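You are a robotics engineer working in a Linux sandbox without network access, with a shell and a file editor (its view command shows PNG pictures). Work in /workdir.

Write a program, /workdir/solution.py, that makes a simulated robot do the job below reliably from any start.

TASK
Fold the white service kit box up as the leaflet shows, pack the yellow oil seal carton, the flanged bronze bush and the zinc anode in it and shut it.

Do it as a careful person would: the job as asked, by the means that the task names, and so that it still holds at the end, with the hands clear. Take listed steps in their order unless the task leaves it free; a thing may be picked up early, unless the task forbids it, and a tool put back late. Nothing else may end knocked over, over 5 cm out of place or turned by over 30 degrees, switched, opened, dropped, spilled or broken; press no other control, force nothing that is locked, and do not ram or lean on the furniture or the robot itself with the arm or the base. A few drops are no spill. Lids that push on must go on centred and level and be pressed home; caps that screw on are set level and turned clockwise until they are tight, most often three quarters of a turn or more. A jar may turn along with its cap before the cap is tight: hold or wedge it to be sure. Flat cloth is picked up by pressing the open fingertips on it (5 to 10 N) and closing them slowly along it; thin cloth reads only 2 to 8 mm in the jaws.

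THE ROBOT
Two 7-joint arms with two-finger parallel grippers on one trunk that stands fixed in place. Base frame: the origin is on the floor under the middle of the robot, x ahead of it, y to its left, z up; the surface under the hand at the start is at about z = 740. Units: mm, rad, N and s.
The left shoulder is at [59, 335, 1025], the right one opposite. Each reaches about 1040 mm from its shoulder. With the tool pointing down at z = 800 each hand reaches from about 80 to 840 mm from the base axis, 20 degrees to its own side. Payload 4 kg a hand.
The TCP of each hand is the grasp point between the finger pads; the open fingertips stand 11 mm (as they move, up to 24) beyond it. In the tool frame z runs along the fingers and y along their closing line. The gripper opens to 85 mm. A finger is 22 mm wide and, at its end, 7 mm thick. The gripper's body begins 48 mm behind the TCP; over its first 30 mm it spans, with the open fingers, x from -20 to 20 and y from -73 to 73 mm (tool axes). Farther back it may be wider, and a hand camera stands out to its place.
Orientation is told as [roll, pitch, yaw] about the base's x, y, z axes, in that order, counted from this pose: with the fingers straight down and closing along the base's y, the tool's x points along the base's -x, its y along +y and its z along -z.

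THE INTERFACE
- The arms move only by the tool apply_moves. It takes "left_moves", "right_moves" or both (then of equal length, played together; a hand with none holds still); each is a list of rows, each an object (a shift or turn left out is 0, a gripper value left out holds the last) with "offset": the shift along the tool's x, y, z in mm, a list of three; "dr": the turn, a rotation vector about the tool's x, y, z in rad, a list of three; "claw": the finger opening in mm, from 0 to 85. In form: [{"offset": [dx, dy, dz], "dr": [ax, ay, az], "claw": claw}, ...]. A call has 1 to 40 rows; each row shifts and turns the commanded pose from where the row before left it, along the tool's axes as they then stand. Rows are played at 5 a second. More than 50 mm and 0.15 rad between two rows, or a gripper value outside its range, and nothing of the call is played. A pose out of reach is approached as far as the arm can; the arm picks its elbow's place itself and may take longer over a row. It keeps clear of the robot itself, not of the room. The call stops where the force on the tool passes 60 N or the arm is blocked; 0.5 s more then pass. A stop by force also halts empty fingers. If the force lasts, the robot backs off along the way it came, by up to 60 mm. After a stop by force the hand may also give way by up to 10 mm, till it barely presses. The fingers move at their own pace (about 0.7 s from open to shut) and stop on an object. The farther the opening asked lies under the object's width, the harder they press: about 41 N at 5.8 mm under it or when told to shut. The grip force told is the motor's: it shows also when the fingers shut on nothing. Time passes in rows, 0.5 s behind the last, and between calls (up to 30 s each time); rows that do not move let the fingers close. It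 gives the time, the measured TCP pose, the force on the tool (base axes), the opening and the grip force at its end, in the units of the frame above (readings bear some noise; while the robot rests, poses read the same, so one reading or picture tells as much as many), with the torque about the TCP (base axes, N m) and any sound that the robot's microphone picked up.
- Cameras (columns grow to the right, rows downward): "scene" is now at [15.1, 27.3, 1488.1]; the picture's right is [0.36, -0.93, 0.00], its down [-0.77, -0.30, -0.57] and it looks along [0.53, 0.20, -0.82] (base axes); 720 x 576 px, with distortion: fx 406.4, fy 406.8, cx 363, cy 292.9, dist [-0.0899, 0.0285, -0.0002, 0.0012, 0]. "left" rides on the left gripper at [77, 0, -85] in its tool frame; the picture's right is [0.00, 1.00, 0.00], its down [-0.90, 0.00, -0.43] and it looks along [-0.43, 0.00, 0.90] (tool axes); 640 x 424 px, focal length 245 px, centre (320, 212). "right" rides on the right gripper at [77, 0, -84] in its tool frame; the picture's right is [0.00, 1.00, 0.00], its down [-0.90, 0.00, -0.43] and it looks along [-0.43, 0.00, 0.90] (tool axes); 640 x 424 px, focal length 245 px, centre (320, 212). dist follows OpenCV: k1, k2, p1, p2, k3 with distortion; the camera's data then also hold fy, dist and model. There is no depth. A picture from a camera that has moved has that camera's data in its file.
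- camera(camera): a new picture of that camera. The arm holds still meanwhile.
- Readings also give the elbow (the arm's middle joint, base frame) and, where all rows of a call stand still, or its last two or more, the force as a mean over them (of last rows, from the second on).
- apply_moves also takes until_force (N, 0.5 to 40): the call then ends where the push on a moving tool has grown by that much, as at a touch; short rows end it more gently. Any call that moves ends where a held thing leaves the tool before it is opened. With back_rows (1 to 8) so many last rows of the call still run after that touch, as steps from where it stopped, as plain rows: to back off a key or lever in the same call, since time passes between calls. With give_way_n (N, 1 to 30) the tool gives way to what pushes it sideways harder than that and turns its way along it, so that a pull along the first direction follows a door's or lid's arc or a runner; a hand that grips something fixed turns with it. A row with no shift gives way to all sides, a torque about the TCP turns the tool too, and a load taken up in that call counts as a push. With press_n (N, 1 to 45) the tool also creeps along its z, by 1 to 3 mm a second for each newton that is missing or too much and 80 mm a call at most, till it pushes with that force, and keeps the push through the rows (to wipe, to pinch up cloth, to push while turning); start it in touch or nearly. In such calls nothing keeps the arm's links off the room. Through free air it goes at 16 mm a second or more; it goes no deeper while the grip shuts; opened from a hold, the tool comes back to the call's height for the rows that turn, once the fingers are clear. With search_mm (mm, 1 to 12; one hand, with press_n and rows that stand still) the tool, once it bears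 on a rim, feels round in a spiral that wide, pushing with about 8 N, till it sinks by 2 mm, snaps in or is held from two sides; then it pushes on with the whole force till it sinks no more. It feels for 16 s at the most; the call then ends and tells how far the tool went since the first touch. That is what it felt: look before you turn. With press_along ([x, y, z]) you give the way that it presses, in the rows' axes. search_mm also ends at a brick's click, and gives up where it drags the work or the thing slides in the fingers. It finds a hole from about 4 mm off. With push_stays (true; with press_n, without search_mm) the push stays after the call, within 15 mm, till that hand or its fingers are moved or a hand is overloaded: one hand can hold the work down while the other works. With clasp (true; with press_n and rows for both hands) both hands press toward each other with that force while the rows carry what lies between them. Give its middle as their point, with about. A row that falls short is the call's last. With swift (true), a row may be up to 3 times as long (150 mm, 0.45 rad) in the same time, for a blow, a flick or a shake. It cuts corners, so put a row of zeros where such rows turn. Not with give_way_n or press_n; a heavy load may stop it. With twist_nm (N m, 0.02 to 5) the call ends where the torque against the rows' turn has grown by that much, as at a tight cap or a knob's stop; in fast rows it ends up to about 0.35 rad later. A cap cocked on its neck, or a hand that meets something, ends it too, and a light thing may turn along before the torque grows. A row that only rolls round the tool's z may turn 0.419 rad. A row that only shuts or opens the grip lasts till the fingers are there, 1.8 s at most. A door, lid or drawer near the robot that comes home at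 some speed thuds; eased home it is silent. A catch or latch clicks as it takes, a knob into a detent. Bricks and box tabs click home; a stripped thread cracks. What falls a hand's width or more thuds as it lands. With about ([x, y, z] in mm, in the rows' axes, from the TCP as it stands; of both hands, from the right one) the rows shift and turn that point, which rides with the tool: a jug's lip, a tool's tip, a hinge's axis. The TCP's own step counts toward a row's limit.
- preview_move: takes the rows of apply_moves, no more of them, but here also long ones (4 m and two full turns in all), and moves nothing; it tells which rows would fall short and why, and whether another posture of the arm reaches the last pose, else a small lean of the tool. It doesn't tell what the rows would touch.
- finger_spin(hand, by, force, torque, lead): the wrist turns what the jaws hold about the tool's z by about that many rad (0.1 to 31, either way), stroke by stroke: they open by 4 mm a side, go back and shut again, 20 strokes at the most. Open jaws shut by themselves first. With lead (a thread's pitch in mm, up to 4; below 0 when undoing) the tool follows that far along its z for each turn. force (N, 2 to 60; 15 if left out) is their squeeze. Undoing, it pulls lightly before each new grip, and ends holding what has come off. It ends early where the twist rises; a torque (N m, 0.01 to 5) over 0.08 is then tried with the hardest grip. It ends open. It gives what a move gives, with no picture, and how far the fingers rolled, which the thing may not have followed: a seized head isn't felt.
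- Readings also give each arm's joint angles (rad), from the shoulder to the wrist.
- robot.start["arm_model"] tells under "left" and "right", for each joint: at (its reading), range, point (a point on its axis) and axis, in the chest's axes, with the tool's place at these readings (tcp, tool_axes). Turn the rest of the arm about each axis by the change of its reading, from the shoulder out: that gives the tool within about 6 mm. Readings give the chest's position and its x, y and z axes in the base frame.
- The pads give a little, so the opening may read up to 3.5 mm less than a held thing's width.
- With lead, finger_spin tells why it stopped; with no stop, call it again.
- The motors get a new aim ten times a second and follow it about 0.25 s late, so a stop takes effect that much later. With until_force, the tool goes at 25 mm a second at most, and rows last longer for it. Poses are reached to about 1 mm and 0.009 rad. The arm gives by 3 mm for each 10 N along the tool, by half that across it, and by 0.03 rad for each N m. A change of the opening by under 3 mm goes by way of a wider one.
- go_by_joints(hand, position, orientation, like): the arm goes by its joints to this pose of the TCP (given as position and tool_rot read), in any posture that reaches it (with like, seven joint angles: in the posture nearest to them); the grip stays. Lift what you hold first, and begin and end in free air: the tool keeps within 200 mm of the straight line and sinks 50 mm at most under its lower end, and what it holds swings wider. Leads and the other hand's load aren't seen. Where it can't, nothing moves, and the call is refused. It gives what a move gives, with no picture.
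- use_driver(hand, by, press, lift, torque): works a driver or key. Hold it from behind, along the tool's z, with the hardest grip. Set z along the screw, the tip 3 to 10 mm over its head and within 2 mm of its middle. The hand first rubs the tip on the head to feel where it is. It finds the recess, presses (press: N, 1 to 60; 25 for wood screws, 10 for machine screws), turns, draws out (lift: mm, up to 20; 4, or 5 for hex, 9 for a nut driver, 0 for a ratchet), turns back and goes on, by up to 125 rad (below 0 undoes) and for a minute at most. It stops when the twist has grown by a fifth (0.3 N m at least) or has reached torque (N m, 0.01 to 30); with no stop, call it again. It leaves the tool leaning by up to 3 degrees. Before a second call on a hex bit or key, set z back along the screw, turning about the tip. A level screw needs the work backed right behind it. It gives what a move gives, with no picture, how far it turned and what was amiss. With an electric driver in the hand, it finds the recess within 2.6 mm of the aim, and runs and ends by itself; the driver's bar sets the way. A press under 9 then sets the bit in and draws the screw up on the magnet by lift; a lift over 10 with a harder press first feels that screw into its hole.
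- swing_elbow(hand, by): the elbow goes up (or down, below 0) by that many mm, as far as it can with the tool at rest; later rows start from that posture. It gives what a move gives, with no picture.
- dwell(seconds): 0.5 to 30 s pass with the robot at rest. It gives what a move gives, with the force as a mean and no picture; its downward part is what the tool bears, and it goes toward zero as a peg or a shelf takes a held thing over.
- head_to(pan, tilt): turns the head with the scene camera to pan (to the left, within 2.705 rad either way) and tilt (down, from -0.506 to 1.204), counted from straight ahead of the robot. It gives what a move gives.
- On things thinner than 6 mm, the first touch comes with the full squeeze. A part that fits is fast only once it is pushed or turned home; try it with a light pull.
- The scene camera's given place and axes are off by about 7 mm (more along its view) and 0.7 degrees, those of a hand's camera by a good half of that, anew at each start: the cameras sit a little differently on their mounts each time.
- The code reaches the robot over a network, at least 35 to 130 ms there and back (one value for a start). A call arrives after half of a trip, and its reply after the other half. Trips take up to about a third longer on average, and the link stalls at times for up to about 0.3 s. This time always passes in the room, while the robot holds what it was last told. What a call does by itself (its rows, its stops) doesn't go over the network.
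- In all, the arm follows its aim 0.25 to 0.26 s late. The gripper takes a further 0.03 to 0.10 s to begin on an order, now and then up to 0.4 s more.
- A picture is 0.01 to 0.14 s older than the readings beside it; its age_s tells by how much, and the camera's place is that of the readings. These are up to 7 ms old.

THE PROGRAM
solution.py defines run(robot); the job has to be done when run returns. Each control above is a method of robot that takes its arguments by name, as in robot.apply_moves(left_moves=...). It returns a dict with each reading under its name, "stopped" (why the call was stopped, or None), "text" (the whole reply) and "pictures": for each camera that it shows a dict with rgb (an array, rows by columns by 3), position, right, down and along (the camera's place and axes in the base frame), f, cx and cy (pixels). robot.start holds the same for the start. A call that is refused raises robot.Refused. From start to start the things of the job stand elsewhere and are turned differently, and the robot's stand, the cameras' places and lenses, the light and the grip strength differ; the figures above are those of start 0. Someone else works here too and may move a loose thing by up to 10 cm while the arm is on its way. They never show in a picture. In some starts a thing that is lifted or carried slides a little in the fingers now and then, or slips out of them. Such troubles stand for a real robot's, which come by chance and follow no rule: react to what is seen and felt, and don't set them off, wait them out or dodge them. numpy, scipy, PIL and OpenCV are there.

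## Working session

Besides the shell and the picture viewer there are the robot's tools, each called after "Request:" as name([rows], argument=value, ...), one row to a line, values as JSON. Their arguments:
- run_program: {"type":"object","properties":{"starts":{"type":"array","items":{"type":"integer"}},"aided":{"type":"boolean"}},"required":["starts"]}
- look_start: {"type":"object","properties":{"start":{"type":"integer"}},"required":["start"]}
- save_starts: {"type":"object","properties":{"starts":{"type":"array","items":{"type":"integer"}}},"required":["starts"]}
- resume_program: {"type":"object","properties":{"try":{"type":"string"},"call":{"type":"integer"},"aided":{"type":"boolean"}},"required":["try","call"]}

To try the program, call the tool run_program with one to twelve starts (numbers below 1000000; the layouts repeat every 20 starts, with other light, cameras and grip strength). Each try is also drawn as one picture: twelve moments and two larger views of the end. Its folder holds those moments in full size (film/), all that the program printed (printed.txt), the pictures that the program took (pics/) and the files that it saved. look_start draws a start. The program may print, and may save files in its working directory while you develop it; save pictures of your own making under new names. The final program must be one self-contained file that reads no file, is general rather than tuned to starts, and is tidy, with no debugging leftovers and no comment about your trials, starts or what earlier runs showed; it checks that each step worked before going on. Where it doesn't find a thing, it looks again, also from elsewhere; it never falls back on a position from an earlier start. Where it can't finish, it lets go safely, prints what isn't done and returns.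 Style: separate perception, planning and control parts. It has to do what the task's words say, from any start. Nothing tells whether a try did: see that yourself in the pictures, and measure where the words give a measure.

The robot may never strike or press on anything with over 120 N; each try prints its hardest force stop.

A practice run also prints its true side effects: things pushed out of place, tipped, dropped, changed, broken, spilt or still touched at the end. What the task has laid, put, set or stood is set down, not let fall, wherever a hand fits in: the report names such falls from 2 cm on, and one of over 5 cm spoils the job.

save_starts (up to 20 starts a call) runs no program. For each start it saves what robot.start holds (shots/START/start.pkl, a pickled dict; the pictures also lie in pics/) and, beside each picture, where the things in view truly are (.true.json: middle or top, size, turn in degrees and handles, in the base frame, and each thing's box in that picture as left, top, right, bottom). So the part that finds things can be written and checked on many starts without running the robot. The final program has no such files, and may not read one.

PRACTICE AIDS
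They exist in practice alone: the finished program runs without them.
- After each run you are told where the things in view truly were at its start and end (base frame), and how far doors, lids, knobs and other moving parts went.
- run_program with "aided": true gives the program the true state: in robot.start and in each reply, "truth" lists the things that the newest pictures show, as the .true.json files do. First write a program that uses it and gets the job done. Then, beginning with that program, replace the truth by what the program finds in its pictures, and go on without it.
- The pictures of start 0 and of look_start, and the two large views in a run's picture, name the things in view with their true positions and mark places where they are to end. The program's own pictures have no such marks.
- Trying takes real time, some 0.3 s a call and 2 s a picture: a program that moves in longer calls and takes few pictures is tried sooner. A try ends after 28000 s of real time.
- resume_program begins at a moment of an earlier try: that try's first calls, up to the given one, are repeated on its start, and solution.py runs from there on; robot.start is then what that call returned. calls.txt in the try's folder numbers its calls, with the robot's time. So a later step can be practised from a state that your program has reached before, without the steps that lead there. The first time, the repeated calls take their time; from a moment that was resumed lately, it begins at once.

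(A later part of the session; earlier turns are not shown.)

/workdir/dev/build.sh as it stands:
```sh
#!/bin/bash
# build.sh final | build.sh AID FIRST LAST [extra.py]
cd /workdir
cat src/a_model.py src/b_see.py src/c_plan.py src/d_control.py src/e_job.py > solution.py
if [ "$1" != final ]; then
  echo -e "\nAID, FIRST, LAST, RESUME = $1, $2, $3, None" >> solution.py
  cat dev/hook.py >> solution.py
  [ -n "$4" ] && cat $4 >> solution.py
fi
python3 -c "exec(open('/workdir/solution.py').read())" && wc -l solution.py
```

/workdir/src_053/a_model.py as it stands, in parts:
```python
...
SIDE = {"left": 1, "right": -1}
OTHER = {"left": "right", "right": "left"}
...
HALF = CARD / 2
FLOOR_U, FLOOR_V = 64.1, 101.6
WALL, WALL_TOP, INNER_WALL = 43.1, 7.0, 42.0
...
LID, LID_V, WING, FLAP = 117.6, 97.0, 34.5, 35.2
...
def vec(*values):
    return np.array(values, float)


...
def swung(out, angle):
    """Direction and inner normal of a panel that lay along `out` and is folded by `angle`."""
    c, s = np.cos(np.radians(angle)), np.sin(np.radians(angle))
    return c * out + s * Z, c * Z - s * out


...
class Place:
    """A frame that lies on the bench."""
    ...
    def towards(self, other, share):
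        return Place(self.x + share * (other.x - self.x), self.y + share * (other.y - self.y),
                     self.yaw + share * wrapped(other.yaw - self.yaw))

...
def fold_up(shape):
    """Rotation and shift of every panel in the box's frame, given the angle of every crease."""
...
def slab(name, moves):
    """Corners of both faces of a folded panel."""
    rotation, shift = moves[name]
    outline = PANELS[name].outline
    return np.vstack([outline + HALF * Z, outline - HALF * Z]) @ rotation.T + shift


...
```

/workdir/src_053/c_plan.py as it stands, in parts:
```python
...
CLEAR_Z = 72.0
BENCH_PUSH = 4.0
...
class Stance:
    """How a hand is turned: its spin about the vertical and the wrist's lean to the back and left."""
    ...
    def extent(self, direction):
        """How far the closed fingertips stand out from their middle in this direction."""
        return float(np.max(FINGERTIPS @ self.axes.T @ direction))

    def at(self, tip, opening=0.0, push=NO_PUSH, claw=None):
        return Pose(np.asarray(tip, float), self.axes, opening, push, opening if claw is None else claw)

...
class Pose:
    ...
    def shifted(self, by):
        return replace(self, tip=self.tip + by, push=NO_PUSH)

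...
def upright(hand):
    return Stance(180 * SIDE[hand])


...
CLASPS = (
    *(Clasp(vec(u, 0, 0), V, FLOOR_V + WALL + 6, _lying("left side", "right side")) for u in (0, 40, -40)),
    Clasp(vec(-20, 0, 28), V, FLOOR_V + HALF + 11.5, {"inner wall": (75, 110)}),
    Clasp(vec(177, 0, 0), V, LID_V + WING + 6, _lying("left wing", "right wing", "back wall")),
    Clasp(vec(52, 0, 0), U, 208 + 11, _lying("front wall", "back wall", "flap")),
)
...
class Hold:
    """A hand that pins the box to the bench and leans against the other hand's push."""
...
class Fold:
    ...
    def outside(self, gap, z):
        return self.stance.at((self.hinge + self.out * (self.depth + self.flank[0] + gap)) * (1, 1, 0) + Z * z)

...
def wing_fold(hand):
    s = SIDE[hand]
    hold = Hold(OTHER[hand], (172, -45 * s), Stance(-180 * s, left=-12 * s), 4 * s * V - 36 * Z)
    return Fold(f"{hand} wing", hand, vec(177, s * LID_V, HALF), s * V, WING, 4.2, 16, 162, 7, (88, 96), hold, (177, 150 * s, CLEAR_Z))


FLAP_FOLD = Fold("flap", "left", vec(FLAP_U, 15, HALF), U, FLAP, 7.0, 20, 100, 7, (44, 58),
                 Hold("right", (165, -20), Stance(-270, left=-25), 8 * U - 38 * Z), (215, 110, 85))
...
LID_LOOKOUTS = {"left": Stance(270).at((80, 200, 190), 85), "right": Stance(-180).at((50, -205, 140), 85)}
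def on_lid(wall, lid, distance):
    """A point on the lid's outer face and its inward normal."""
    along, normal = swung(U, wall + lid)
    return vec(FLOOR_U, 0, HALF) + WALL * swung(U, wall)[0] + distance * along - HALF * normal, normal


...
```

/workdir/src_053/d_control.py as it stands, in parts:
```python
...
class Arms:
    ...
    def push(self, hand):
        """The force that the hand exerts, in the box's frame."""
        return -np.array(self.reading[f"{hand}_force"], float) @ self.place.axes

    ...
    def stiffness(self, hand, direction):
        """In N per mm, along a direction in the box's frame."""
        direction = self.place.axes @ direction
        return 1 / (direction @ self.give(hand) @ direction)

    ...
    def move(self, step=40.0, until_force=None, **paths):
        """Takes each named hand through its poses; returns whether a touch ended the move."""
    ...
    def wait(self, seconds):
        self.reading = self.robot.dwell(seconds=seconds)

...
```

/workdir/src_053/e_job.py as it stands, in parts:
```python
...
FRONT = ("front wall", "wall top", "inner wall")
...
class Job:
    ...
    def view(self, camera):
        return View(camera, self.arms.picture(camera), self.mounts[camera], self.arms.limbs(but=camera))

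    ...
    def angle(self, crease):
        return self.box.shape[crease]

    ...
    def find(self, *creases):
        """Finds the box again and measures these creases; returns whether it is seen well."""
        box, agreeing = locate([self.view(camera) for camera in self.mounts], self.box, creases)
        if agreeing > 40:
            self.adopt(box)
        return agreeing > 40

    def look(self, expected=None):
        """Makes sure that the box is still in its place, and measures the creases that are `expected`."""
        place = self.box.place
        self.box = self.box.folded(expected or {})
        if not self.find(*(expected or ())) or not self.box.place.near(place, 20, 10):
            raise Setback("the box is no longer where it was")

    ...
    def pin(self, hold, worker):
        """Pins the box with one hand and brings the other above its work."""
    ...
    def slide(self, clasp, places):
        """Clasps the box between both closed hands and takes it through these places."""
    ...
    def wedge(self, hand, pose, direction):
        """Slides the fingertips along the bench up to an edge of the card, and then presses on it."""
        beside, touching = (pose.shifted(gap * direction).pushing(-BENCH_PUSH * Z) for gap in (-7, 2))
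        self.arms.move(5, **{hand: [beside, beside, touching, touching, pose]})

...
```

Request:
resume_program(try="052_start14", call=164, aided=true)

```text
start 14: the program ran to its end; ended at 351 s after 22 calls; force stops 0; side effects: kit box is still touched; picture: runs/056_start14/film.png
truly, at the start (base frame, mm): white service kit box middle [596.0, 137.0, 741.0], turned -25.0 degrees; yellow oil seal carton middle [607.0, -185.0, 753.0], turned 105.0 degrees; white service kit box inside top [597.0, 139.0, 743.0], turned -25.0 degrees; flanged bronze bush middle [686.0, -163.0, 755.0], turned 105.0 degrees; zinc anode middle [763.0, -142.0, 753.0], turned 105.0 degrees; white service kit box left side middle [485.0, 190.0, 741.0], turned to 0.0 degrees (shut 90.0, open 0.0); white service kit box left back ear middle [521.0, 267.0, 741.0], turned to 0.0 degrees (shut 90.0, open 0.0); white service kit box left front ear middle [447.0, 110.0, 741.0], turned to -0.0 degrees (shut 90.0, open 0.0); white service kit box back wall middle [633.0, 215.0, 741.0], turned to -0.0 degrees (shut 90.0, open 0.0); white service kit box front wall middle [559.0, 59.0, 741.0], turned to -0.0 degrees (shut 90.0, open 0.0); white service kit box wall top middle [549.0, 37.0, 741.0], turned to -0.0 degrees (shut 90.0, open 0.0); white service kit box left lid wing middle [566.0, 338.0, 741.0], turned to 0.0 degrees (shut 90.0, open 0.0); white service kit box inner wall middle [538.0, 15.0, 741.0], turned to 0.0 degrees (shut 90.0, open 0.0); blue picking tray middle [686.0, -163.0, 745.0], turned 105.0 degrees; white service kit box lid middle [667.0, 287.0, 741.0], turned to -0.0 degrees (shut 90.0, open 0.0); white service kit box right side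 middle [707.0, 84.0, 741.0], turned to 0.0 degrees (shut 90.0, open 0.0)
truly, at the end (base frame, mm): white service kit box middle [487.0, 111.0, 741.0], turned -92.0 degrees; yellow oil seal carton middle [607.0, -185.0, 753.0], turned 105.0 degrees; white service kit box inside top [489.0, 111.0, 743.0], turned -92.0 degrees; flanged bronze bush middle [686.0, -163.0, 755.0], turned 105.0 degrees; zinc anode middle [763.0, -142.0, 753.0], turned 105.0 degrees; white service kit box left back ear middle [551.0, 186.0, 763.0], turned to 89.7 degrees (shut 90.0, open 0.0); white service kit box left side middle [491.0, 213.0, 763.0], turned to 90.0 degrees (shut 90.0, open 0.0); white service kit box back wall middle [573.0, 108.0, 742.0], turned to 0.7 degrees (shut 90.0, open 0.0); white service kit box inner wall middle [430.0, 113.0, 763.0], turned to 89.5 degrees (shut 90.0, open 0.0); white service kit box right side middle [483.0, 10.0, 763.0], turned to 89.9 degrees (shut 90.0, open 0.0); white service kit box wall top middle [426.0, 113.0, 785.0], turned to 89.5 degrees (shut 90.0, open 0.0); white service kit box front wall middle [423.0, 114.0, 763.0], turned to 89.3 degrees (shut 90.0, open 0.0); white service kit box right back ear middle [545.0, 32.0, 763.0], turned to 90.4 degrees (shut 90.0, open 0.0); white service kit box lid middle [653.0, 105.0, 742.0], turned to -0.2 degrees (shut 90.0, open 0.0); white service kit box left lid wing middle [660.0, 218.0, 742.0], turned to 0.0 degrees (shut 90.0, open 0.0); white service kit box right lid wing middle [652.0, -8.0, 742.0], turned to 0.0 degrees (shut 90.0, open 0.0)
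truly, parts that move: white service kit box left side turns from 90 (shut) to 0 (open) degrees: 0 at the start, 0 to 153.8 on the way, 90 at the end; white service kit box left back ear turns from 90 (shut) to 0 (open) degrees: 0 at the start, -56 to 159.7 on the way, 89.7 at the end; white service kit box left front ear turns from 90 (shut) to 0 (open) degrees: -0 at the start, -56 to 159.6 on the way, 89.6 at the end; white service kit box back wall turns from 90 (shut) to 0 (open) degrees: -0 at the start, -0 to 0.7 on the way, 0.7 at the end; white service kit box front wall turns from 90 (shut) to 0 (open) degrees: -0 at the start, -0 to 90.6 on the way, 89.3 at the end; white service kit box wall top turns from 90 (shut) to 0 (open) degrees: -0 at the start, -0.6 to 98.6 on the way, 89.5 at the end; white service kit box left lid wing turns from 90 (shut) to 0 (open) degrees: 0 at the start, 0 to 0 on the way, 0 at the end; white service kit box inner wall turns from 90 (shut) to 0 (open) degrees: 0 at the start, -0.2 to 108.9 on the way, 89.5 at the end
The box is folded, packed and shut.
22 calls BW=1 lid=-0 flap=-0
```

```bash
cd /workdir; cat $(ls -d runs/* | tail -1)/trace.txt | cut -c1-200
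```

```text
== roll the front wall over and lock it
1 0s lock_front:1673 scene LBE=90 LS=90 LFE=90 WT=42 RFE=89 FW=29 RBE=90 RS=89 box(488,111,-2)
   st 337 [-0.3  0.1  0.3]  FW=29/29 WT=39/42 
4 313s roll_front:1628 |r [-163 -17 35] e[-3 3 0] P[0 0 0] w46 
5 320s roll_front:1629 |r [-45 -21 27] e[2 0 7] P[2 0 -12] w44 IW=17 WT=99 FW=91
6 323s roll_front:1632 |r [-52 -21 11] e[2 -1 3] P[1 0 -5] w25 IW=55
7 327s squeeze_front:1638 |r [-62 -22 5] e[-1 -2 -4] P[1 2 6] w10 IW=109 WT=71
8 329s squeeze_front:1643 |r [-62 -22 4] e[3 3 12] P[1 1 -15] w10 IW=103 WT=78
9 331s squeeze_front:1645 |r [-60 -21 9] e[0 -1 0] P[0 -1 0] w30 IW=100
10 333s squeeze_front:1646 |r [-58 -131 73] e[2 -1 1] P[0 1 0] w0 
   st 215 [ 0.   0.6 -0.1]  FW=84/89 WT=102/79 IW=54/100 BADANGLE
14 344s pin:1442 |r [-60 -21 69] e[1 -1 -3] P[-1 -1 0] w0 WT=80
15 346s press_tabs_home:1658 |r [-61 -21 45] e[3 4 19] P[0 1 -26] w0 heard: click, click IW=92 WT=87
16 346s press_tabs_home:1658 |r [-61 -21 45] e[4 6 23] P[1 0 -34] w0 IW=90 WT=89
17 348s press_tabs_home:1660 |r [-62 -20 60] e[-1 1 0] P[0 0 0] w0 
18 348s press_tabs_home:1660 |r [-61 -21 71] e[1 0 -1] P[0 0 -1] w0 
19 350s lock_front:1677 |r [-62 -129 73] e[-2 1 1] P[-1 1 0] w0 
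   st 213 [-0.1  0.6 -0.1]  FW=82/89 WT=104/90 IW=54/90 BADANGLE
!! The box is folded, packed and shut.
```

```bash
cd /workdir; python3 dev/mkres.py 052_start14 168 FRONT_ROLL_HOLD; cat > dev/x6.py <<'E'
TRIES = 1
Job.lock_front = lambda self: (self.arms.wait(0.5), self.find(*FRONT))
Job.withdraw = lambda self: None
E
cat dev/res.py dev/x6.py > /tmp/x.py; dev/build.sh False 5 6 /tmp/x.py
```

```text
168 apply_moves ['lock_front:1675', 'squeeze_front:1638']
1980 solution.py
```

Request:
resume_program(try="052_start14", call=168, aided=true)

```text
start 14: the program ran to its end; ended at 327 s after 4 calls; force stops 0; side effects: kit box is still touched; kit box front is still touched; kit box inner is still touched; picture: runs/057_start14/film.png
truly, at the start (base frame, mm): white service kit box middle [596.0, 137.0, 741.0], turned -25.0 degrees; yellow oil seal carton middle [607.0, -185.0, 753.0], turned 105.0 degrees; white service kit box inside top [597.0, 139.0, 743.0], turned -25.0 degrees; flanged bronze bush middle [686.0, -163.0, 755.0], turned 105.0 degrees; zinc anode middle [763.0, -142.0, 753.0], turned 105.0 degrees; white service kit box left side middle [485.0, 190.0, 741.0], turned to 0.0 degrees (shut 90.0, open 0.0); white service kit box left back ear middle [521.0, 267.0, 741.0], turned to 0.0 degrees (shut 90.0, open 0.0); white service kit box left front ear middle [447.0, 110.0, 741.0], turned to -0.0 degrees (shut 90.0, open 0.0); white service kit box back wall middle [633.0, 215.0, 741.0], turned to -0.0 degrees (shut 90.0, open 0.0); white service kit box front wall middle [559.0, 59.0, 741.0], turned to -0.0 degrees (shut 90.0, open 0.0); white service kit box wall top middle [549.0, 37.0, 741.0], turned to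 -0.0 degrees (shut 90.0, open 0.0); white service kit box left lid wing middle [566.0, 338.0, 741.0], turned to 0.0 degrees (shut 90.0, open 0.0); white service kit box inner wall middle [538.0, 15.0, 741.0], turned to 0.0 degrees (shut 90.0, open 0.0); blue picking tray middle [686.0, -163.0, 745.0], turned 105.0 degrees; white service kit box lid middle [667.0, 287.0, 741.0], turned to -0.0 degrees (shut 90.0, open 0.0); white service kit box right side middle [707.0, 84.0, 741.0], turned to 0.0 degrees (shut 90.0, open 0.0)
truly, at the end (base frame, mm): white service kit box middle [487.0, 111.0, 746.0], turned -93.0 degrees; white service kit box inside top [489.0, 111.0, 748.0], turned -93.0 degrees; white service kit box inner wall middle [436.0, 114.0, 774.0], turned to 84.7 degrees (shut 90.0, open 0.0); white service kit box front wall middle [424.0, 114.0, 773.0], turned to 88.4 degrees (shut 90.0, open 0.0); white service kit box wall top middle [429.0, 114.0, 795.0], turned to 81.2 degrees (shut 90.0, open 0.0); white service kit box left back ear middle [553.0, 185.0, 763.0], turned to 89.7 degrees (shut 90.0, open 0.0); white service kit box right front ear middle [424.0, 40.0, 773.0], turned to 89.5 degrees (shut 90.0, open 0.0); white service kit box left side middle [493.0, 213.0, 768.0], turned to 89.9 degrees (shut 90.0, open 0.0); white service kit box back wall middle [572.0, 107.0, 741.0], turned to 4.4 degrees (shut 90.0, open 0.0); white service kit box right side middle [484.0, 10.0, 768.0], turned to 89.9 degrees (shut 90.0, open 0.0); white service kit box right back ear middle [545.0, 31.0, 763.0], turned to 90.3 degrees (shut 90.0, open 0.0); white service kit box lid middle [653.0, 103.0, 742.0], turned to -0.0 degrees (shut 90.0, open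 0.0); white service kit box left lid wing middle [661.0, 216.0, 742.0], turned to 0.0 degrees (shut 90.0, open 0.0); white service kit box right lid wing middle [650.0, -9.0, 742.0], turned to 0.0 degrees (shut 90.0, open 0.0); blue picking tray middle [686.0, -163.0, 745.0], turned 105.0 degrees
truly, parts that move: white service kit box left side turns from 90 (shut) to 0 (open) degrees: 0 at the start, 0 to 90.1 on the way, 89.9 at the end; white service kit box left back ear turns from 90 (shut) to 0 (open) degrees: 0 at the start, 0 to 89.7 on the way, 89.7 at the end; white service kit box left front ear turns from 90 (shut) to 0 (open) degrees: -0 at the start, -0 to 90 on the way, 89.5 at the end; white service kit box back wall turns from 90 (shut) to 0 (open) degrees: -0 at the start, -0 to 4.4 on the way, 4.4 at the end; white service kit box front wall turns from 90 (shut) to 0 (open) degrees: -0 at the start, -0 to 90.6 on the way, 88.4 at the end; white service kit box wall top turns from 90 (shut) to 0 (open) degrees: -0 at the start, -0 to 98.6 on the way, 81.2 at the end; white service kit box left lid wing turns from 90 (shut) to 0 (open) degrees: 0 at the start, 0 to 0 on the way, 0 at the end; white service kit box inner wall turns from 90 (shut) to 0 (open) degrees: 0 at the start, 0 to 84.7 on the way, 84.7 at the end
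The box is folded, packed and shut.
4 calls BW=4 lid=-0 flap=-0
```

```bash
cd /workdir; cat $(ls -d runs/* | tail -1)/trace.txt | cut -c1-200
```

```text
== roll the front wall over and lock it
1 326s |l [27 36 7] e[0 0 4] P[2 -1 -7] w0 |r [-57 -21 12] e[2 -1 -1] P[-2 2 2] w20 IW=84 FW=88 WT=82 LBE=90 RFE=90 LS=90 BW=4 LFE=90 RS=90 RBE=90 box(487,111,-3) tilt4
2 0s scene tilt4
3 0s left tilt4
4 0s right tilt4
   st 107 [-2.   1.1  0.1]  FW=112/88 WT=18/81 IW=2/85 BADANGLE
!! The box is folded, packed and shut.
```

```bash
cd /workdir; python3 dev/mkres.py 052_start14 164 FRONT_ROLL_HOLD; cat > dev/x6.py <<'E'
TRIES = 2
Job.curl_front = lambda self: self.look({"front wall": 32, "wall top": 44})
Job.withdraw = lambda self: None
def _slide(self):
    p = self.box.place
    self.slide(CLASPS[3], [p.towards(Place(430, 140, 0), s) for s in np.linspace(0, 1, 8)])
_lock = Job.lock_front
Job.lock_front = lambda self: (_lock(self), _slide(self))
E
cat dev/res.py dev/x6.py > /tmp/x.py; dev/build.sh False 5 6 /tmp/x.py
```

```text
164 camera ['lock_front:1673', 'curl_front:1621']
1985 solution.py
```

Request:
resume_program(try="052_start14", call=164, aided=true)

```text
start 14: the program ran to its end; ended at 372 s after 37 calls; force stops 0; side effects: none; picture: runs/058_start14/film.png
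truly, at the start (base frame, mm): white service kit box middle [596.0, 137.0, 741.0], turned -25.0 degrees; yellow oil seal carton middle [607.0, -185.0, 753.0], turned 105.0 degrees; white service kit box inside top [597.0, 139.0, 743.0], turned -25.0 degrees; flanged bronze bush middle [686.0, -163.0, 755.0], turned 105.0 degrees; zinc anode middle [763.0, -142.0, 753.0], turned 105.0 degrees; white service kit box left side middle [485.0, 190.0, 741.0], turned to 0.0 degrees (shut 90.0, open 0.0); white service kit box left back ear middle [521.0, 267.0, 741.0], turned to 0.0 degrees (shut 90.0, open 0.0); white service kit box left front ear middle [447.0, 110.0, 741.0], turned to -0.0 degrees (shut 90.0, open 0.0); white service kit box back wall middle [633.0, 215.0, 741.0], turned to -0.0 degrees (shut 90.0, open 0.0); white service kit box front wall middle [559.0, 59.0, 741.0], turned to -0.0 degrees (shut 90.0, open 0.0); white service kit box wall top middle [549.0, 37.0, 741.0], turned to -0.0 degrees (shut 90.0, open 0.0); white service kit box left lid wing middle [566.0, 338.0, 741.0], turned to 0.0 degrees (shut 90.0, open 0.0); white service kit box inner wall middle [538.0, 15.0, 741.0], turned to 0.0 degrees (shut 90.0, open 0.0); blue picking tray middle [686.0, -163.0, 745.0], turned 105.0 degrees; white service kit box lid middle [667.0, 287.0, 741.0], turned to -0.0 degrees (shut 90.0, open 0.0); white service kit box right side middle [707.0, 84.0, 741.0], turned to 0.0 degrees (shut 90.0, open 0.0)
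truly, at the end (base frame, mm): white service kit box middle [430.0, 140.0, 742.0], turned -90.0 degrees; yellow oil seal carton middle [607.0, -185.0, 753.0], turned 105.0 degrees; white service kit box inside top [432.0, 140.0, 743.0], turned -90.0 degrees; flanged bronze bush middle [686.0, -163.0, 755.0], turned 105.0 degrees; zinc anode middle [763.0, -142.0, 753.0], turned 105.0 degrees; white service kit box right side middle [429.0, 39.0, 763.0], turned to 91.8 degrees (shut 90.0, open 0.0); white service kit box left side middle [430.0, 240.0, 763.0], turned to 91.8 degrees (shut 90.0, open 0.0); white service kit box right back ear middle [490.0, 63.0, 762.0], turned to 90.4 degrees (shut 90.0, open 0.0); white service kit box left back ear middle [491.0, 216.0, 762.0], turned to 89.7 degrees (shut 90.0, open 0.0); white service kit box wall top middle [369.0, 140.0, 785.0], turned to 88.4 degrees (shut 90.0, open 0.0); white service kit box inner wall middle [373.0, 140.0, 764.0], turned to 90.7 degrees (shut 90.0, open 0.0); white service kit box front wall middle [365.0, 140.0, 763.0], turned to 89.3 degrees (shut 90.0, open 0.0); white service kit box back wall middle [516.0, 139.0, 742.0], turned to -0.0 degrees (shut 90.0, open 0.0); white service kit box left lid wing middle [600.0, 251.0, 742.0], turned to 0.0 degrees (shut 90.0, open 0.0); white service kit box lid middle [596.0, 139.0, 742.0], turned to 0.0 degrees (shut 90.0, open 0.0); white service kit box lid flap middle [672.0, 138.0, 742.0], turned to -0.0 degrees (shut 90.0, open 0.0)
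truly, parts that move: white service kit box left side turns from 90 (shut) to 0 (open) degrees: 0 at the start, 0 to 91.8 on the way, 91.8 at the end; white service kit box left back ear turns from 90 (shut) to 0 (open) degrees: 0 at the start, 0 to 89.7 on the way, 89.7 at the end; white service kit box left front ear turns from 90 (shut) to 0 (open) degrees: -0 at the start, -0 to 90 on the way, 89.6 at the end; white service kit box back wall turns from 90 (shut) to 0 (open) degrees: -0 at the start, -0 to 0.7 on the way, -0 at the end; white service kit box front wall turns from 90 (shut) to 0 (open) degrees: -0 at the start, -0 to 90.6 on the way, 89.3 at the end; white service kit box wall top turns from 90 (shut) to 0 (open) degrees: -0 at the start, -0 to 98.6 on the way, 88.4 at the end; white service kit box left lid wing turns from 90 (shut) to 0 (open) degrees: 0 at the start, 0 to 0 on the way, 0 at the end; white service kit box inner wall turns from 90 (shut) to 0 (open) degrees: 0 at the start, 0 to 108.3 on the way, 90.7 at the end
The box is folded, packed and shut.
37 calls BW=-0 lid=0 flap=-0
```

```bash
cd /workdir; R=$(ls -d runs/* | tail -1); cat $R/trace.txt | cut -c1-200 | tail -32; tail -2 $R/calls.txt
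```

```text
== roll the front wall over and lock it
1 0s lock_front:1673 scene LBE=90 LS=90 LFE=90 WT=42 RFE=89 FW=29 RBE=90 RS=89 box(488,111,-2)
   st 351 [0.1 0.3 0.4]  FW=29/29 WT=38/42 
4 312s roll_front:1628 |r [-163 -17 36] e[-3 3 1] P[0 0 -1] w46 
5 318s roll_front:1629 |r [-46 -22 27] e[2 -1 7] P[2 0 -12] w44 IW=17 WT=99 FW=91
6 321s roll_front:1632 |r [-53 -21 11] e[2 -1 2] P[1 1 -5] w25 IW=55
7 325s squeeze_front:1638 |r [-62 -22 5] e[-1 -2 -4] P[1 3 7] w10 IW=108 WT=72
8 327s squeeze_front:1643 |r [-62 -22 4] e[2 3 12] P[1 1 -16] w10 IW=102 WT=79
9 329s squeeze_front:1645 |r [-61 -22 8] e[0 -2 -1] P[-1 0 -1] w30 IW=99
10 331s squeeze_front:1646 |r [-58 -131 73] e[2 -1 1] P[0 0 0] w0 
   st 209 [-0.2  0.7 -0.1]  FW=86/89 WT=102/80 IW=54/99 BADANGLE
14 341s pin:1442 |r [-60 -20 69] e[0 0 -3] P[0 0 -1] w0 
15 343s press_tabs_home:1658 |r [-61 -21 45] e[3 3 19] P[1 1 -27] w0 heard: click, click IW=92 WT=86
16 344s press_tabs_home:1658 |r [-61 -21 45] e[4 5 23] P[0 0 -32] w0 
17 345s press_tabs_home:1660 |r [-62 -21 61] e[-1 0 1] P[0 1 0] w0 WT=88
18 346s press_tabs_home:1660 |r [-62 -21 72] e[0 0 0] P[0 0 0] w0 
19 347s lock_front:1677 |r [-61 -130 72] e[-1 0 0] P[0 1 -1] w0 
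   st 181 [-0.4  0.7 -0.3]  FW=84/89 WT=102/88 IW=54/91 BADANGLE
23 356s let_go:1459 |l [27 38 20] e[1 2 0] P[0 0 0] w0 
24 357s let_go:1459 |l [29 35 72] e[2 -1 0] P[0 0 0] w0 
25 360s slide:1509 |l [-20 122 73] e[0 0 1] P[0 1 0] w0 |r [-20 -121 71] e[1 0 -1] P[0 0 0] w0 
   st 232 [-0.8  1.  -0.1]   
29 364s slide:1512 |l [-19 122 44] e[1 0 0] P[1 0 -1] w0 |r [-19 -123 43] e[1 -1 -1] P[0 0 0] w0 
30 365s slide:1513 |l [-20 121 29] e[0 0 1] P[1 -1 0] w0 |r [-19 -121 28] e[1 1 0] P[-1 0 -1] w0 
31 367s slide:1518 |l [-21 114 30] e[-1 4 1] P[0 -6 0] w0 |r [-21 -115 28] e[0 -5 -1] P[1 8 0] w0 LS=92 RS=92 box(486,112,-2)
32 369s slide:1519 |l [-83 138 29] e[-2 3 1] P[0 -8 0] w0 |r [-72 -90 28] e[1 -6 -1] P[-1 8 0] w0 box(431,139,0)
33 370s slide:1520 |l [-82 143 29] e[0 0 1] P[0 0 0] w0 |r [-72 -93 27] e[1 0 -1] P[1 0 0] w0 
34 371s slide:1521 |l [-82 145 72] e[0 1 0] P[0 0 0] w0 |r [-73 -93 70] e[0 0 -2] P[0 -1 0] w0 
   st 113 [ 0.1 -0.  -0.1]   
!! The box is folded, packed and shut.
200 371.6 s camera
201 371.9 s camera
```

```bash
cd /workdir; python3 dev/mkres.py 058_start14 201 None 164; cat dev/res.py dev/x5.py > /tmp/x.py; dev/build.sh False 9 10 /tmp/x.py
```

```text
37 camera ['slide:1523']
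2000 solution.py
```

Request:
resume_program(try="058_start14", call=201, aided=true)

```text
start 14: the program ran to its end; ended at 418 s after 31 calls; force stops 0; side effects: kit box is still touched; picture: runs/059_start14/film.png
truly, at the start (base frame, mm): white service kit box middle [596.0, 137.0, 741.0], turned -25.0 degrees; yellow oil seal carton middle [607.0, -185.0, 753.0], turned 105.0 degrees; white service kit box inside top [597.0, 139.0, 743.0], turned -25.0 degrees; flanged bronze bush middle [686.0, -163.0, 755.0], turned 105.0 degrees; zinc anode middle [763.0, -142.0, 753.0], turned 105.0 degrees; white service kit box left side middle [485.0, 190.0, 741.0], turned to 0.0 degrees (shut 90.0, open 0.0); white service kit box left back ear middle [521.0, 267.0, 741.0], turned to 0.0 degrees (shut 90.0, open 0.0); white service kit box left front ear middle [447.0, 110.0, 741.0], turned to -0.0 degrees (shut 90.0, open 0.0); white service kit box back wall middle [633.0, 215.0, 741.0], turned to -0.0 degrees (shut 90.0, open 0.0); white service kit box front wall middle [559.0, 59.0, 741.0], turned to -0.0 degrees (shut 90.0, open 0.0); white service kit box wall top middle [549.0, 37.0, 741.0], turned to -0.0 degrees (shut 90.0, open 0.0); white service kit box left lid wing middle [566.0, 338.0, 741.0], turned to 0.0 degrees (shut 90.0, open 0.0); white service kit box inner wall middle [538.0, 15.0, 741.0], turned to 0.0 degrees (shut 90.0, open 0.0); blue picking tray middle [686.0, -163.0, 745.0], turned 105.0 degrees; white service kit box lid middle [667.0, 287.0, 741.0], turned to -0.0 degrees (shut 90.0, open 0.0); white service kit box right side middle [707.0, 84.0, 741.0], turned to 0.0 degrees (shut 90.0, open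 0.0)
truly, at the end (base frame, mm): white service kit box middle [430.0, 140.0, 741.0], turned -90.0 degrees; yellow oil seal carton middle [607.0, -185.0, 753.0], turned 105.0 degrees; flanged bronze bush middle [686.0, -163.0, 755.0], turned 105.0 degrees; zinc anode middle [763.0, -142.0, 753.0], turned 105.0 degrees; white service kit box right front ear middle [368.0, 66.0, 763.0], turned to 88.9 degrees (shut 90.0, open 0.0); white service kit box front wall middle [349.0, 140.0, 755.0], turned to 39.4 degrees (shut 90.0, open 0.0); white service kit box inner wall middle [342.0, 140.0, 794.0], turned to 25.2 degrees (shut 90.0, open 0.0); white service kit box wall top middle [332.0, 140.0, 772.0], turned to 53.1 degrees (shut 90.0, open 0.0); white service kit box right back ear middle [490.0, 63.0, 763.0], turned to 90.3 degrees (shut 90.0, open 0.0); white service kit box lid flap middle [668.0, 140.0, 774.0], turned to 1.1 degrees (shut 90.0, open 0.0); white service kit box back wall middle [515.0, 140.0, 741.0], turned to -0.1 degrees (shut 90.0, open 0.0); white service kit box left side middle [430.0, 242.0, 763.0], turned to 89.7 degrees (shut 90.0, open 0.0); white service kit box left back ear middle [490.0, 218.0, 763.0], turned to 89.6 degrees (shut 90.0, open 0.0); white service kit box lid middle [594.0, 140.0, 755.0], turned to 13.5 degrees (shut 90.0, open 0.0); white service kit box left lid wing middle [597.0, 253.0, 756.0], turned to 0.1 degrees (shut 90.0, open 0.0); white service kit box right lid wing middle [597.0, 28.0, 756.0], turned to 0.0 degrees (shut 90.0, open 0.0)
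truly, parts that move: white service kit box left side turns from 90 (shut) to 0 (open) degrees: 0 at the start, 0 to 92.1 on the way, 89.7 at the end; white service kit box left back ear turns from 90 (shut) to 0 (open) degrees: 0 at the start, 0 to 89.7 on the way, 89.6 at the end; white service kit box left front ear turns from 90 (shut) to 0 (open) degrees: -0 at the start, -0 to 90 on the way, 89.1 at the end; white service kit box back wall turns from 90 (shut) to 0 (open) degrees: -0 at the start, -0.1 to 9.6 on the way, -0.1 at the end; white service kit box front wall turns from 90 (shut) to 0 (open) degrees: -0 at the start, -0 to 90.6 on the way, 39.4 at the end; white service kit box wall top turns from 90 (shut) to 0 (open) degrees: -0 at the start, -0 to 98.6 on the way, 53.1 at the end; white service kit box left lid wing turns from 90 (shut) to 0 (open) degrees: 0 at the start, 0 to 0.1 on the way, 0.1 at the end; white service kit box inner wall turns from 90 (shut) to 0 (open) degrees: 0 at the start, 0 to 55.3 on the way, 25.2 at the end
The box is folded, packed and shut.
31 calls BW=-0 lid=14 flap=1
```

```bash
cd /workdir; cat $(ls -d runs/* | tail -1)/trace.txt | cut -c1-200
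```

```text
== raise the lid
1 383s travel:1436 |l [39 215 131] e[0 0 1] P[0 0 0] w0 |r [40 -214 134] e[0 1 4] P[0 0 1] w0 RS=90 LS=90 RFE=89 LFE=89 RBE=90 LBE=90 IW=25 WT=53 FW=39 box(430,140,0)
2 385s travel:1437 |l [281 13 70] e[0 -2 -2] P[0 0 1] w0 |r [-19 -27 73] e[1 -2 1] P[0 0 1] w0 
   st 215 [ 0.7  1.5 -0.3]   
6 389s bear_down:1449 |r [-19 -25 13] e[1 0 -1] P[0 0 1] w0 
7 390s bear_down:1451 |r [-20 -25 4] e[4 5 16] P[-1 1 -27] w0 
8 391s bear_down:1451 |r [-20 -25 4] e[1 7 17] P[3 1 -30] w0 
   st 200 [ 0.4  2.  -0.4]   
12 394s raise_lid:1990 |l [279 17 11] e[-1 2 -1] P[0 0 -1] w0 
13 397s wedge:1541 |l [271 16 0] e[8 2 7] P[-12 -1 -2] w0 
14 399s raise_lid:1995 |l [268 17 22] e[9 3 4] P[-14 0 -2] w0 BW=2 lid=5
16 400s raise_lid:1995 |l [263 17 45] e[8 3 5] P[-13 0 -3] w0 BW=5 lid=10 box(428,140,0)
18 403s raise_lid:1995 |l [238 16 95] e[4 2 3] P[-7 -1 -3] w0 BW=7 lid=29 flap=3
20 405s raise_lid:1995 |l [204 16 130] e[0 2 0] P[-2 0 -1] w0 BW=10 lid=45
22 408s raise_lid:1995 |l [166 12 157] e[1 -3 -1] P[0 1 0] w0 BW=-0 lid=14
24 410s raise_lid:1995 |l [121 15 175] e[0 -1 0] P[-1 0 -1] w0 
26 412s raise_lid:1995 |l [80 15 182] e[0 0 1] P[0 0 0] w0 
28 417s raise_lid:1997 |l [263 16 122] e[1 1 -1] P[-1 0 1] w0 box(430,140,0)
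   st 215 [-0.3  1.8 -0.1]  BW=3/-0 lid=10/14 flap=1/1 
!! The box is folded, packed and shut.
```

```bash
cd /workdir; cat > dev/x5.py <<'E'
TRIES = 1
BACK_HINGE = vec(FLOOR_U, 15, HALF)
LID_HOLD = {"right": Hold("right", (-20, -25), Stance(-15, -15, -20), 2 * U - 30 * Z), "left": Hold("left", (-35, 40), Stance(180, 0, 12), -30 * Z)}

def flap_end(chord, slack):
    along, normal = swung(U, chord)
    return BACK_HINGE + (WALL + LID + FLAP - slack) * along - HALF * normal

def lid_edge(chord, extra=0.0):
    along, normal = swung(U, chord)
    tip = flap_end(chord, np.interp(chord, [0, 6, 30, 88], [0, 4, 9, 13])) + (11 - extra) * U
    lift = np.interp(chord, [0, 1, 3], [-BENCH_PUSH, 0.5, 1])
    return upright("left").at(tip, push=lift * normal - np.interp(chord, [0, 6, 30], [14, 11, 6]) * along)

def flap_grip(wall, flap, opening=0.0, pull=0.0, back_off=0.0):
    point, normal = on_lid(wall, 0, LID + pull)
    stance = Stance(270, back=90 - wall - flap)
    return stance.at(point + HALF * normal + 15 * V + stance.axes @ Z * (16 + back_off), opening)

def flap_scoop(box):
    moves = fold_up(box.shape)
    end = slab("flap", moves)[[1, 2, 5, 6]].mean(axis=0) - BACK_HINGE
    start = np.degrees(np.arctan2(end[2], end[0])); slack0 = WALL + LID + FLAP - np.hypot(end[0], end[2])
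    def pose(chord, slack):
        return Stance(270, back=np.interp(chord, [10, 25], [4, 0])).at(flap_end(chord, slack) - 42.5 * U - np.clip(end[2] - 12, 10, 19) * Z, 85)
    chords = np.linspace(start, max(start + 6, 58), 12)
    path = [pose(c, slack0 + np.interp(c - start, [0, 4, 30], [2, 5, 8])) for c in chords]
    return pose(start, slack0).shifted(9 * U), path

def take_flap(self):
    arms = self.arms
    entry, scoop = flap_scoop(self.box)
    self.pin(LID_HOLD["right"], entry.shifted(50 * Z))
    arms.move(20, left=entry)
    arms.move(12, left=scoop[:6]); self.view("scene")
    arms.move(12, left=scoop[6:]); self.view("scene")
    wall = 52
    grip = flap_grip(wall, 90 - wall, pull=-1)
    arms.move(12, left=[replace(grip, tip=grip.tip - w / 2 * U, opening=w, claw=w) for w in (64, 43, 22, 8)] + [grip] * 3); self.view("scene")
    return wall

def raise_lid(self):
    arms = self.arms
    self.pin(LID_HOLD["right"], FLAP_FOLD.outside(10, CLEAR_Z))
    arms.move(left=[FLAP_FOLD.outside(10, CLEAR_Z), FLAP_FOLD.outside(9, 12)])
    self.wedge("left", lid_edge(0), -U)
    missing = 14 + arms.push("left") @ U
    extra = np.clip(missing / arms.stiffness("left", U), -3, 4)
    arms.move(10, left=[lid_edge(c, extra) for c in (0, 1, 2, 3, 4, 6, 8, 10, 13, 16, 20, 25, 30, 35, 40)]); self.view("scene")
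    arms.move(20, left=[lid_edge(40).shifted(25 * U + 10 * Z), Stance(270).at((215, 130, 120), 85)])
    self.look({"back wall": 2, "lid": 12, "flap": 1})
    wall = take_flap(self)
    arms.move(15, left=[flap_grip(w, 90 - w, pull=1) for w in np.linspace(wall, 90, 7)]); self.view("scene")
    arms.wait(4)
    arms.move(18, left=[flap_grip(w, 90 - w - t, pull=-1) for w, t in zip(np.linspace(90, 58, 5), np.linspace(0, 15, 5))]); self.view("scene")
    arms.move(25, left=[flap_grip(58, 17, 60)] * 4 + [flap_grip(58, 17, 60, back_off=40), LID_LOOKOUTS["left"]])
    self.look({"back wall": 45, "lid": 8, "flap": 8})

def wing_push(hand, wall, lid, angle, force, gap=0.0):
    out = SIDE[hand] * V
    root, up = on_lid(wall, lid, 66)
    c, s = np.cos(np.radians(angle)), np.sin(np.radians(angle))
    along, normal = c * out + s * up, c * up - s * out
    hinge = root + HALF * up + LID_V * out
    stance = Stance(180 * SIDE[hand], left=SIDE[hand] * np.interp(angle, [20, 60, 90, 120], [30, 20, 8, 0]))
    if angle < 85:
        tip = hinge + WING * along - HALF * normal + stance.axes @ (11.5 * -out - 14 * Z) + gap * out
    else:
        tip = hinge + 11.5 * out - HALF * normal + WING * np.interp(angle, [90, 130], [0.7, 0.82]) * along
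        tip = tip - normal * ((tip - hinge) @ normal + HALF + stance.extent(normal))
    return stance.at(tip, push=force * normal)

def fold_wing(self, hand):
    arms, wall, lid = self.arms, self.angle("back wall"), self.angle("lid")
    def pose(angle, share, force, gap=0.0):
        return wing_push(hand, share * wall, share * lid, angle, force, gap)
    self.pin(LID_HOLD[OTHER[hand]], pose(0, 1, 0, 40).shifted(30 * Z))
    arms.move(20, **{hand: [pose(0, 0.95, 0, 14), pose(0, 0.95, 0, 0)]})
    stages = [(0, 1, 0), (4, 1.1, 1), (12, 1.2, 2), (25, 1.2, 3), (40, 1.15, 4), (55, 1.1, 4), (70, 1.05, 4), (84, 1, 4), (95, 0.9, 4), (105, 0.65, 4), (115, 0.35, 4), (125, 0.1, 4), (135, 0, 5), (150, 0, 7), (162, 0, 7)]
    for k in range(0, 15, 3):
        arms.move(10, **{hand: [pose(*s) for s in stages[k:k + 3]]}); self.view("scene")
    arms.wait(6)
    arms.move(15, **{hand: [pose(a, s, 0) for a, s in ((150, 0), (135, 0.1), (120, 0.4), (105, 0.7), (90, 0.8))]}); self.view("scene")
    arms.move(25, **{hand: pose(90, 0.8, 0).shifted(45 * SIDE[hand] * V + 35 * Z)})
    self.look({"back wall": 0.8 * wall, "lid": 0.8 * lid, f"{hand} wing": 96})

def everything(self):
    raise_lid(self)
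    fold_wing(self, "left")
Job.raise_lid = everything
Job.withdraw = lambda self: None
E
cat dev/res.py dev/x5.py > /tmp/x.py; dev/build.sh False 9 10 /tmp/x.py
```

```text
2068 solution.py
```

Request:
resume_program(try="058_start14", call=201, aided=true)

```text
start 14: the program ran to its end; ended at 476 s after 54 calls; force stops 0; side effects: kit box is still touched; picture: runs/060_start14/film.png
truly, at the start (base frame, mm): white service kit box middle [596.0, 137.0, 741.0], turned -25.0 degrees; yellow oil seal carton middle [607.0, -185.0, 753.0], turned 105.0 degrees; white service kit box inside top [597.0, 139.0, 743.0], turned -25.0 degrees; flanged bronze bush middle [686.0, -163.0, 755.0], turned 105.0 degrees; zinc anode middle [763.0, -142.0, 753.0], turned 105.0 degrees; white service kit box left side middle [485.0, 190.0, 741.0], turned to 0.0 degrees (shut 90.0, open 0.0); white service kit box left back ear middle [521.0, 267.0, 741.0], turned to 0.0 degrees (shut 90.0, open 0.0); white service kit box left front ear middle [447.0, 110.0, 741.0], turned to -0.0 degrees (shut 90.0, open 0.0); white service kit box back wall middle [633.0, 215.0, 741.0], turned to -0.0 degrees (shut 90.0, open 0.0); white service kit box front wall middle [559.0, 59.0, 741.0], turned to -0.0 degrees (shut 90.0, open 0.0); white service kit box wall top middle [549.0, 37.0, 741.0], turned to -0.0 degrees (shut 90.0, open 0.0); white service kit box left lid wing middle [566.0, 338.0, 741.0], turned to 0.0 degrees (shut 90.0, open 0.0); white service kit box inner wall middle [538.0, 15.0, 741.0], turned to 0.0 degrees (shut 90.0, open 0.0); blue picking tray middle [686.0, -163.0, 745.0], turned 105.0 degrees; white service kit box lid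 middle [667.0, 287.0, 741.0], turned to -0.0 degrees (shut 90.0, open 0.0); white service kit box right side middle [707.0, 84.0, 741.0], turned to 0.0 degrees (shut 90.0, open 0.0)
truly, at the end (base frame, mm): white service kit box middle [434.0, 132.0, 741.0], turned -100.0 degrees; white service kit box inside top [435.0, 131.0, 743.0], turned -100.0 degrees; zinc anode middle [763.0, -142.0, 753.0], turned 105.0 degrees; white service kit box right front ear middle [361.0, 68.0, 763.0], turned to 88.8 degrees (shut 90.0, open 0.0); white service kit box front wall middle [354.0, 145.0, 755.0], turned to 39.7 degrees (shut 90.0, open 0.0); white service kit box right side middle [417.0, 31.0, 763.0], turned to 89.3 degrees (shut 90.0, open 0.0); white service kit box inner wall middle [348.0, 146.0, 794.0], turned to 25.2 degrees (shut 90.0, open 0.0); white service kit box wall top middle [338.0, 148.0, 772.0], turned to 53.1 degrees (shut 90.0, open 0.0); white service kit box right back ear middle [480.0, 45.0, 763.0], turned to 90.2 degrees (shut 90.0, open 0.0); white service kit box back wall middle [518.0, 117.0, 744.0], turned to 5.5 degrees (shut 90.0, open 0.0); white service kit box left side middle [450.0, 232.0, 763.0], turned to 89.7 degrees (shut 90.0, open 0.0); white service kit box left back ear middle [506.0, 198.0, 763.0], turned to 89.5 degrees (shut 90.0, open 0.0); white service kit box left lid wing middle [616.0, 215.0, 764.0], turned to -1.5 degrees (shut 90.0, open 0.0); white service kit box lid middle [595.0, 104.0, 763.0], turned to 11.6 degrees (shut 90.0, open 0.0); white service kit box right lid wing middle [579.0, -7.0, 764.0], turned to 0.0 degrees (shut 90.0, open 0.0); white service kit box lid flap middle [666.0, 92.0, 786.0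], turned to 1.3 degrees (shut 90.0, open 0.0)
truly, parts that move: white service kit box left side turns from 90 (shut) to 0 (open) degrees: 0 at the start, 0 to 89.8 on the way, 89.7 at the end; white service kit box left back ear turns from 90 (shut) to 0 (open) degrees: 0 at the start, 0 to 89.7 on the way, 89.5 at the end; white service kit box left front ear turns from 90 (shut) to 0 (open) degrees: -0 at the start, -0 to 89.1 on the way, 89 at the end; white service kit box back wall turns from 90 (shut) to 0 (open) degrees: -0 at the start, -0.1 to 55.7 on the way, 5.5 at the end; white service kit box front wall turns from 90 (shut) to 0 (open) degrees: -0 at the start, -0 to 39.7 on the way, 39.7 at the end; white service kit box wall top turns from 90 (shut) to 0 (open) degrees: -0 at the start, -0 to 53.1 on the way, 53.1 at the end; white service kit box left lid wing turns from 90 (shut) to 0 (open) degrees: 0 at the start, -2 to 8.4 on the way, -1.5 at the end; white service kit box inner wall turns from 90 (shut) to 0 (open) degrees: 0 at the start, 0 to 25.3 on the way, 25.2 at the end
The box is folded, packed and shut.
54 calls BW=6 lid=12 flap=1
```

```bash
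cd /workdir; cat $(ls -d runs/* | tail -1)/trace.txt | cut -c1-200 | tail -n +11
```

```text
15 405s raise_lid:2027 |l [213 130 121] e[-2 0 1] P[0 0 1] w85 BW=-0 lid=12 flap=1
   st 274 [0.7 2.3 0.1]  BW=2/-0 lid=10/12 flap=1/1 
19 414s pin:1442 |l [224 15 64] e[1 0 0] P[0 1 0] w85 
20 415s raise_lid:2029 |l [221 16 14] e[-2 1 0] P[1 0 -1] w85 
21 419s raise_lid:2029 |l [184 15 80] e[1 0 0] P[0 0 0] w85 BW=6 lid=33
23 422s raise_lid:2029 |l [121 14 139] e[-1 -1 -1] P[-1 1 1] w85 BW=14 lid=53
25 425s raise_lid:2029 |l [162 14 143] e[0 -1 0] P[0 0 -1] w5 BW=12 flap=9
27 428s raise_lid:2030 |l [64 15 179] e[0 0 0] P[-1 0 2] w4 BW=56 lid=45 flap=-5
29 433s raise_lid:2031 |l [65 15 179] e[0 0 0] P[-1 0 1] w4 |r [-19 -25 4] e[1 6 16] P[1 -1 -24] w0 
30 436s raise_lid:2032 |l [153 15 155] e[0 0 3] P[-1 2 -4] w3 BW=25 flap=4
32 439s raise_lid:2033 |l [80 200 191] e[0 0 1] P[0 -1 1] w85 lid=25 flap=2 box(428,142,0)
   st 246 [-0.4  2.7 -0. ]  BW=28/26 lid=23/25 flap=10/2 BADANGLE
36 453s pin:1442 |l [146 176 82] e[1 1 -1] P[0 -1 2] w0 
37 454s |l [148 135 52] e[1 1 1] P[0 0 0] w0 
38 456s |l [127 135 68] e[0 2 0] P[-1 -2 0] w0 BW=31 lid=30
40 458s |l [117 128 77] e[2 6 0] P[-3 -9 -2] w0 BW=35 LW=8 lid=37 box(430,138,-2)
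42 459s |l [131 109 83] e[-1 5 -1] P[-1 -4 2] w0 BW=40 LW=5 lid=33 box(434,131,-9)
44 462s |l [170 89 31] e[0 0 1] P[1 0 0] w0 BW=9 LW=-1 lid=15
46 464s |l [172 81 6] e[0 0 1] P[-1 -1 -2] w0 BW=0 lid=4
48 471s |l [172 81 6] e[0 0 0] P[1 1 -1] w0 |r [-17 -32 4] e[4 1 16] P[-1 6 -27] w0 
49 473s |l [139 109 78] e[1 0 -1] P[0 1 0] w0 BW=6 lid=12
51 475s |l [137 154 114] e[-2 1 0] P[-1 -1 0] w0 
   st 100 [-14.   -1.7   9.9] BADPLACE BW=19/6 lid=2/12 LW=107/-2 BADANGLE
!! The box is folded, packed and shut.
```

```bash
cd /workdir; ls; ls dev src; wc -l src/*.py; ls runs | tail -8
```

```text
dev
pics
runs
shots
solution.py
src
src_041
src_042
src_048
src_052
src_053
start0
dev:
base0.py
base1.py
build.sh
e16.py
e17.py
e18.py
e19.py
e20.py
e21.py
e22.py
e23.py
e24.py
e25.py
e26.py
e27.py
e28.py
e29.py
fitc.py
geo.py
hook.py
lg.py
mkres.py
p.sh
res.py
solution_053.py
steps1.py
steps2.py
steps3.py
steps4.py
steps5.py
steps6.py
sum.sh
t1.py
t2.py
t3.py
t4.py
t5.py
t6.py
t7.py
tr.sh
v.py
x1.py
x2.py
x3.py
x4.py
x5.py
x6.py

src:
a_model.py
b_see.py
c_plan.py
d_control.py
e_job.py
  202 src/a_model.py
  380 src/b_see.py
  537 src/c_plan.py
  201 src/d_control.py
  539 src/e_job.py
 1859 total
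053_start25
054_start0
055_start14
056_start14
057_start14
058_start14
059_start14
060_start14
```

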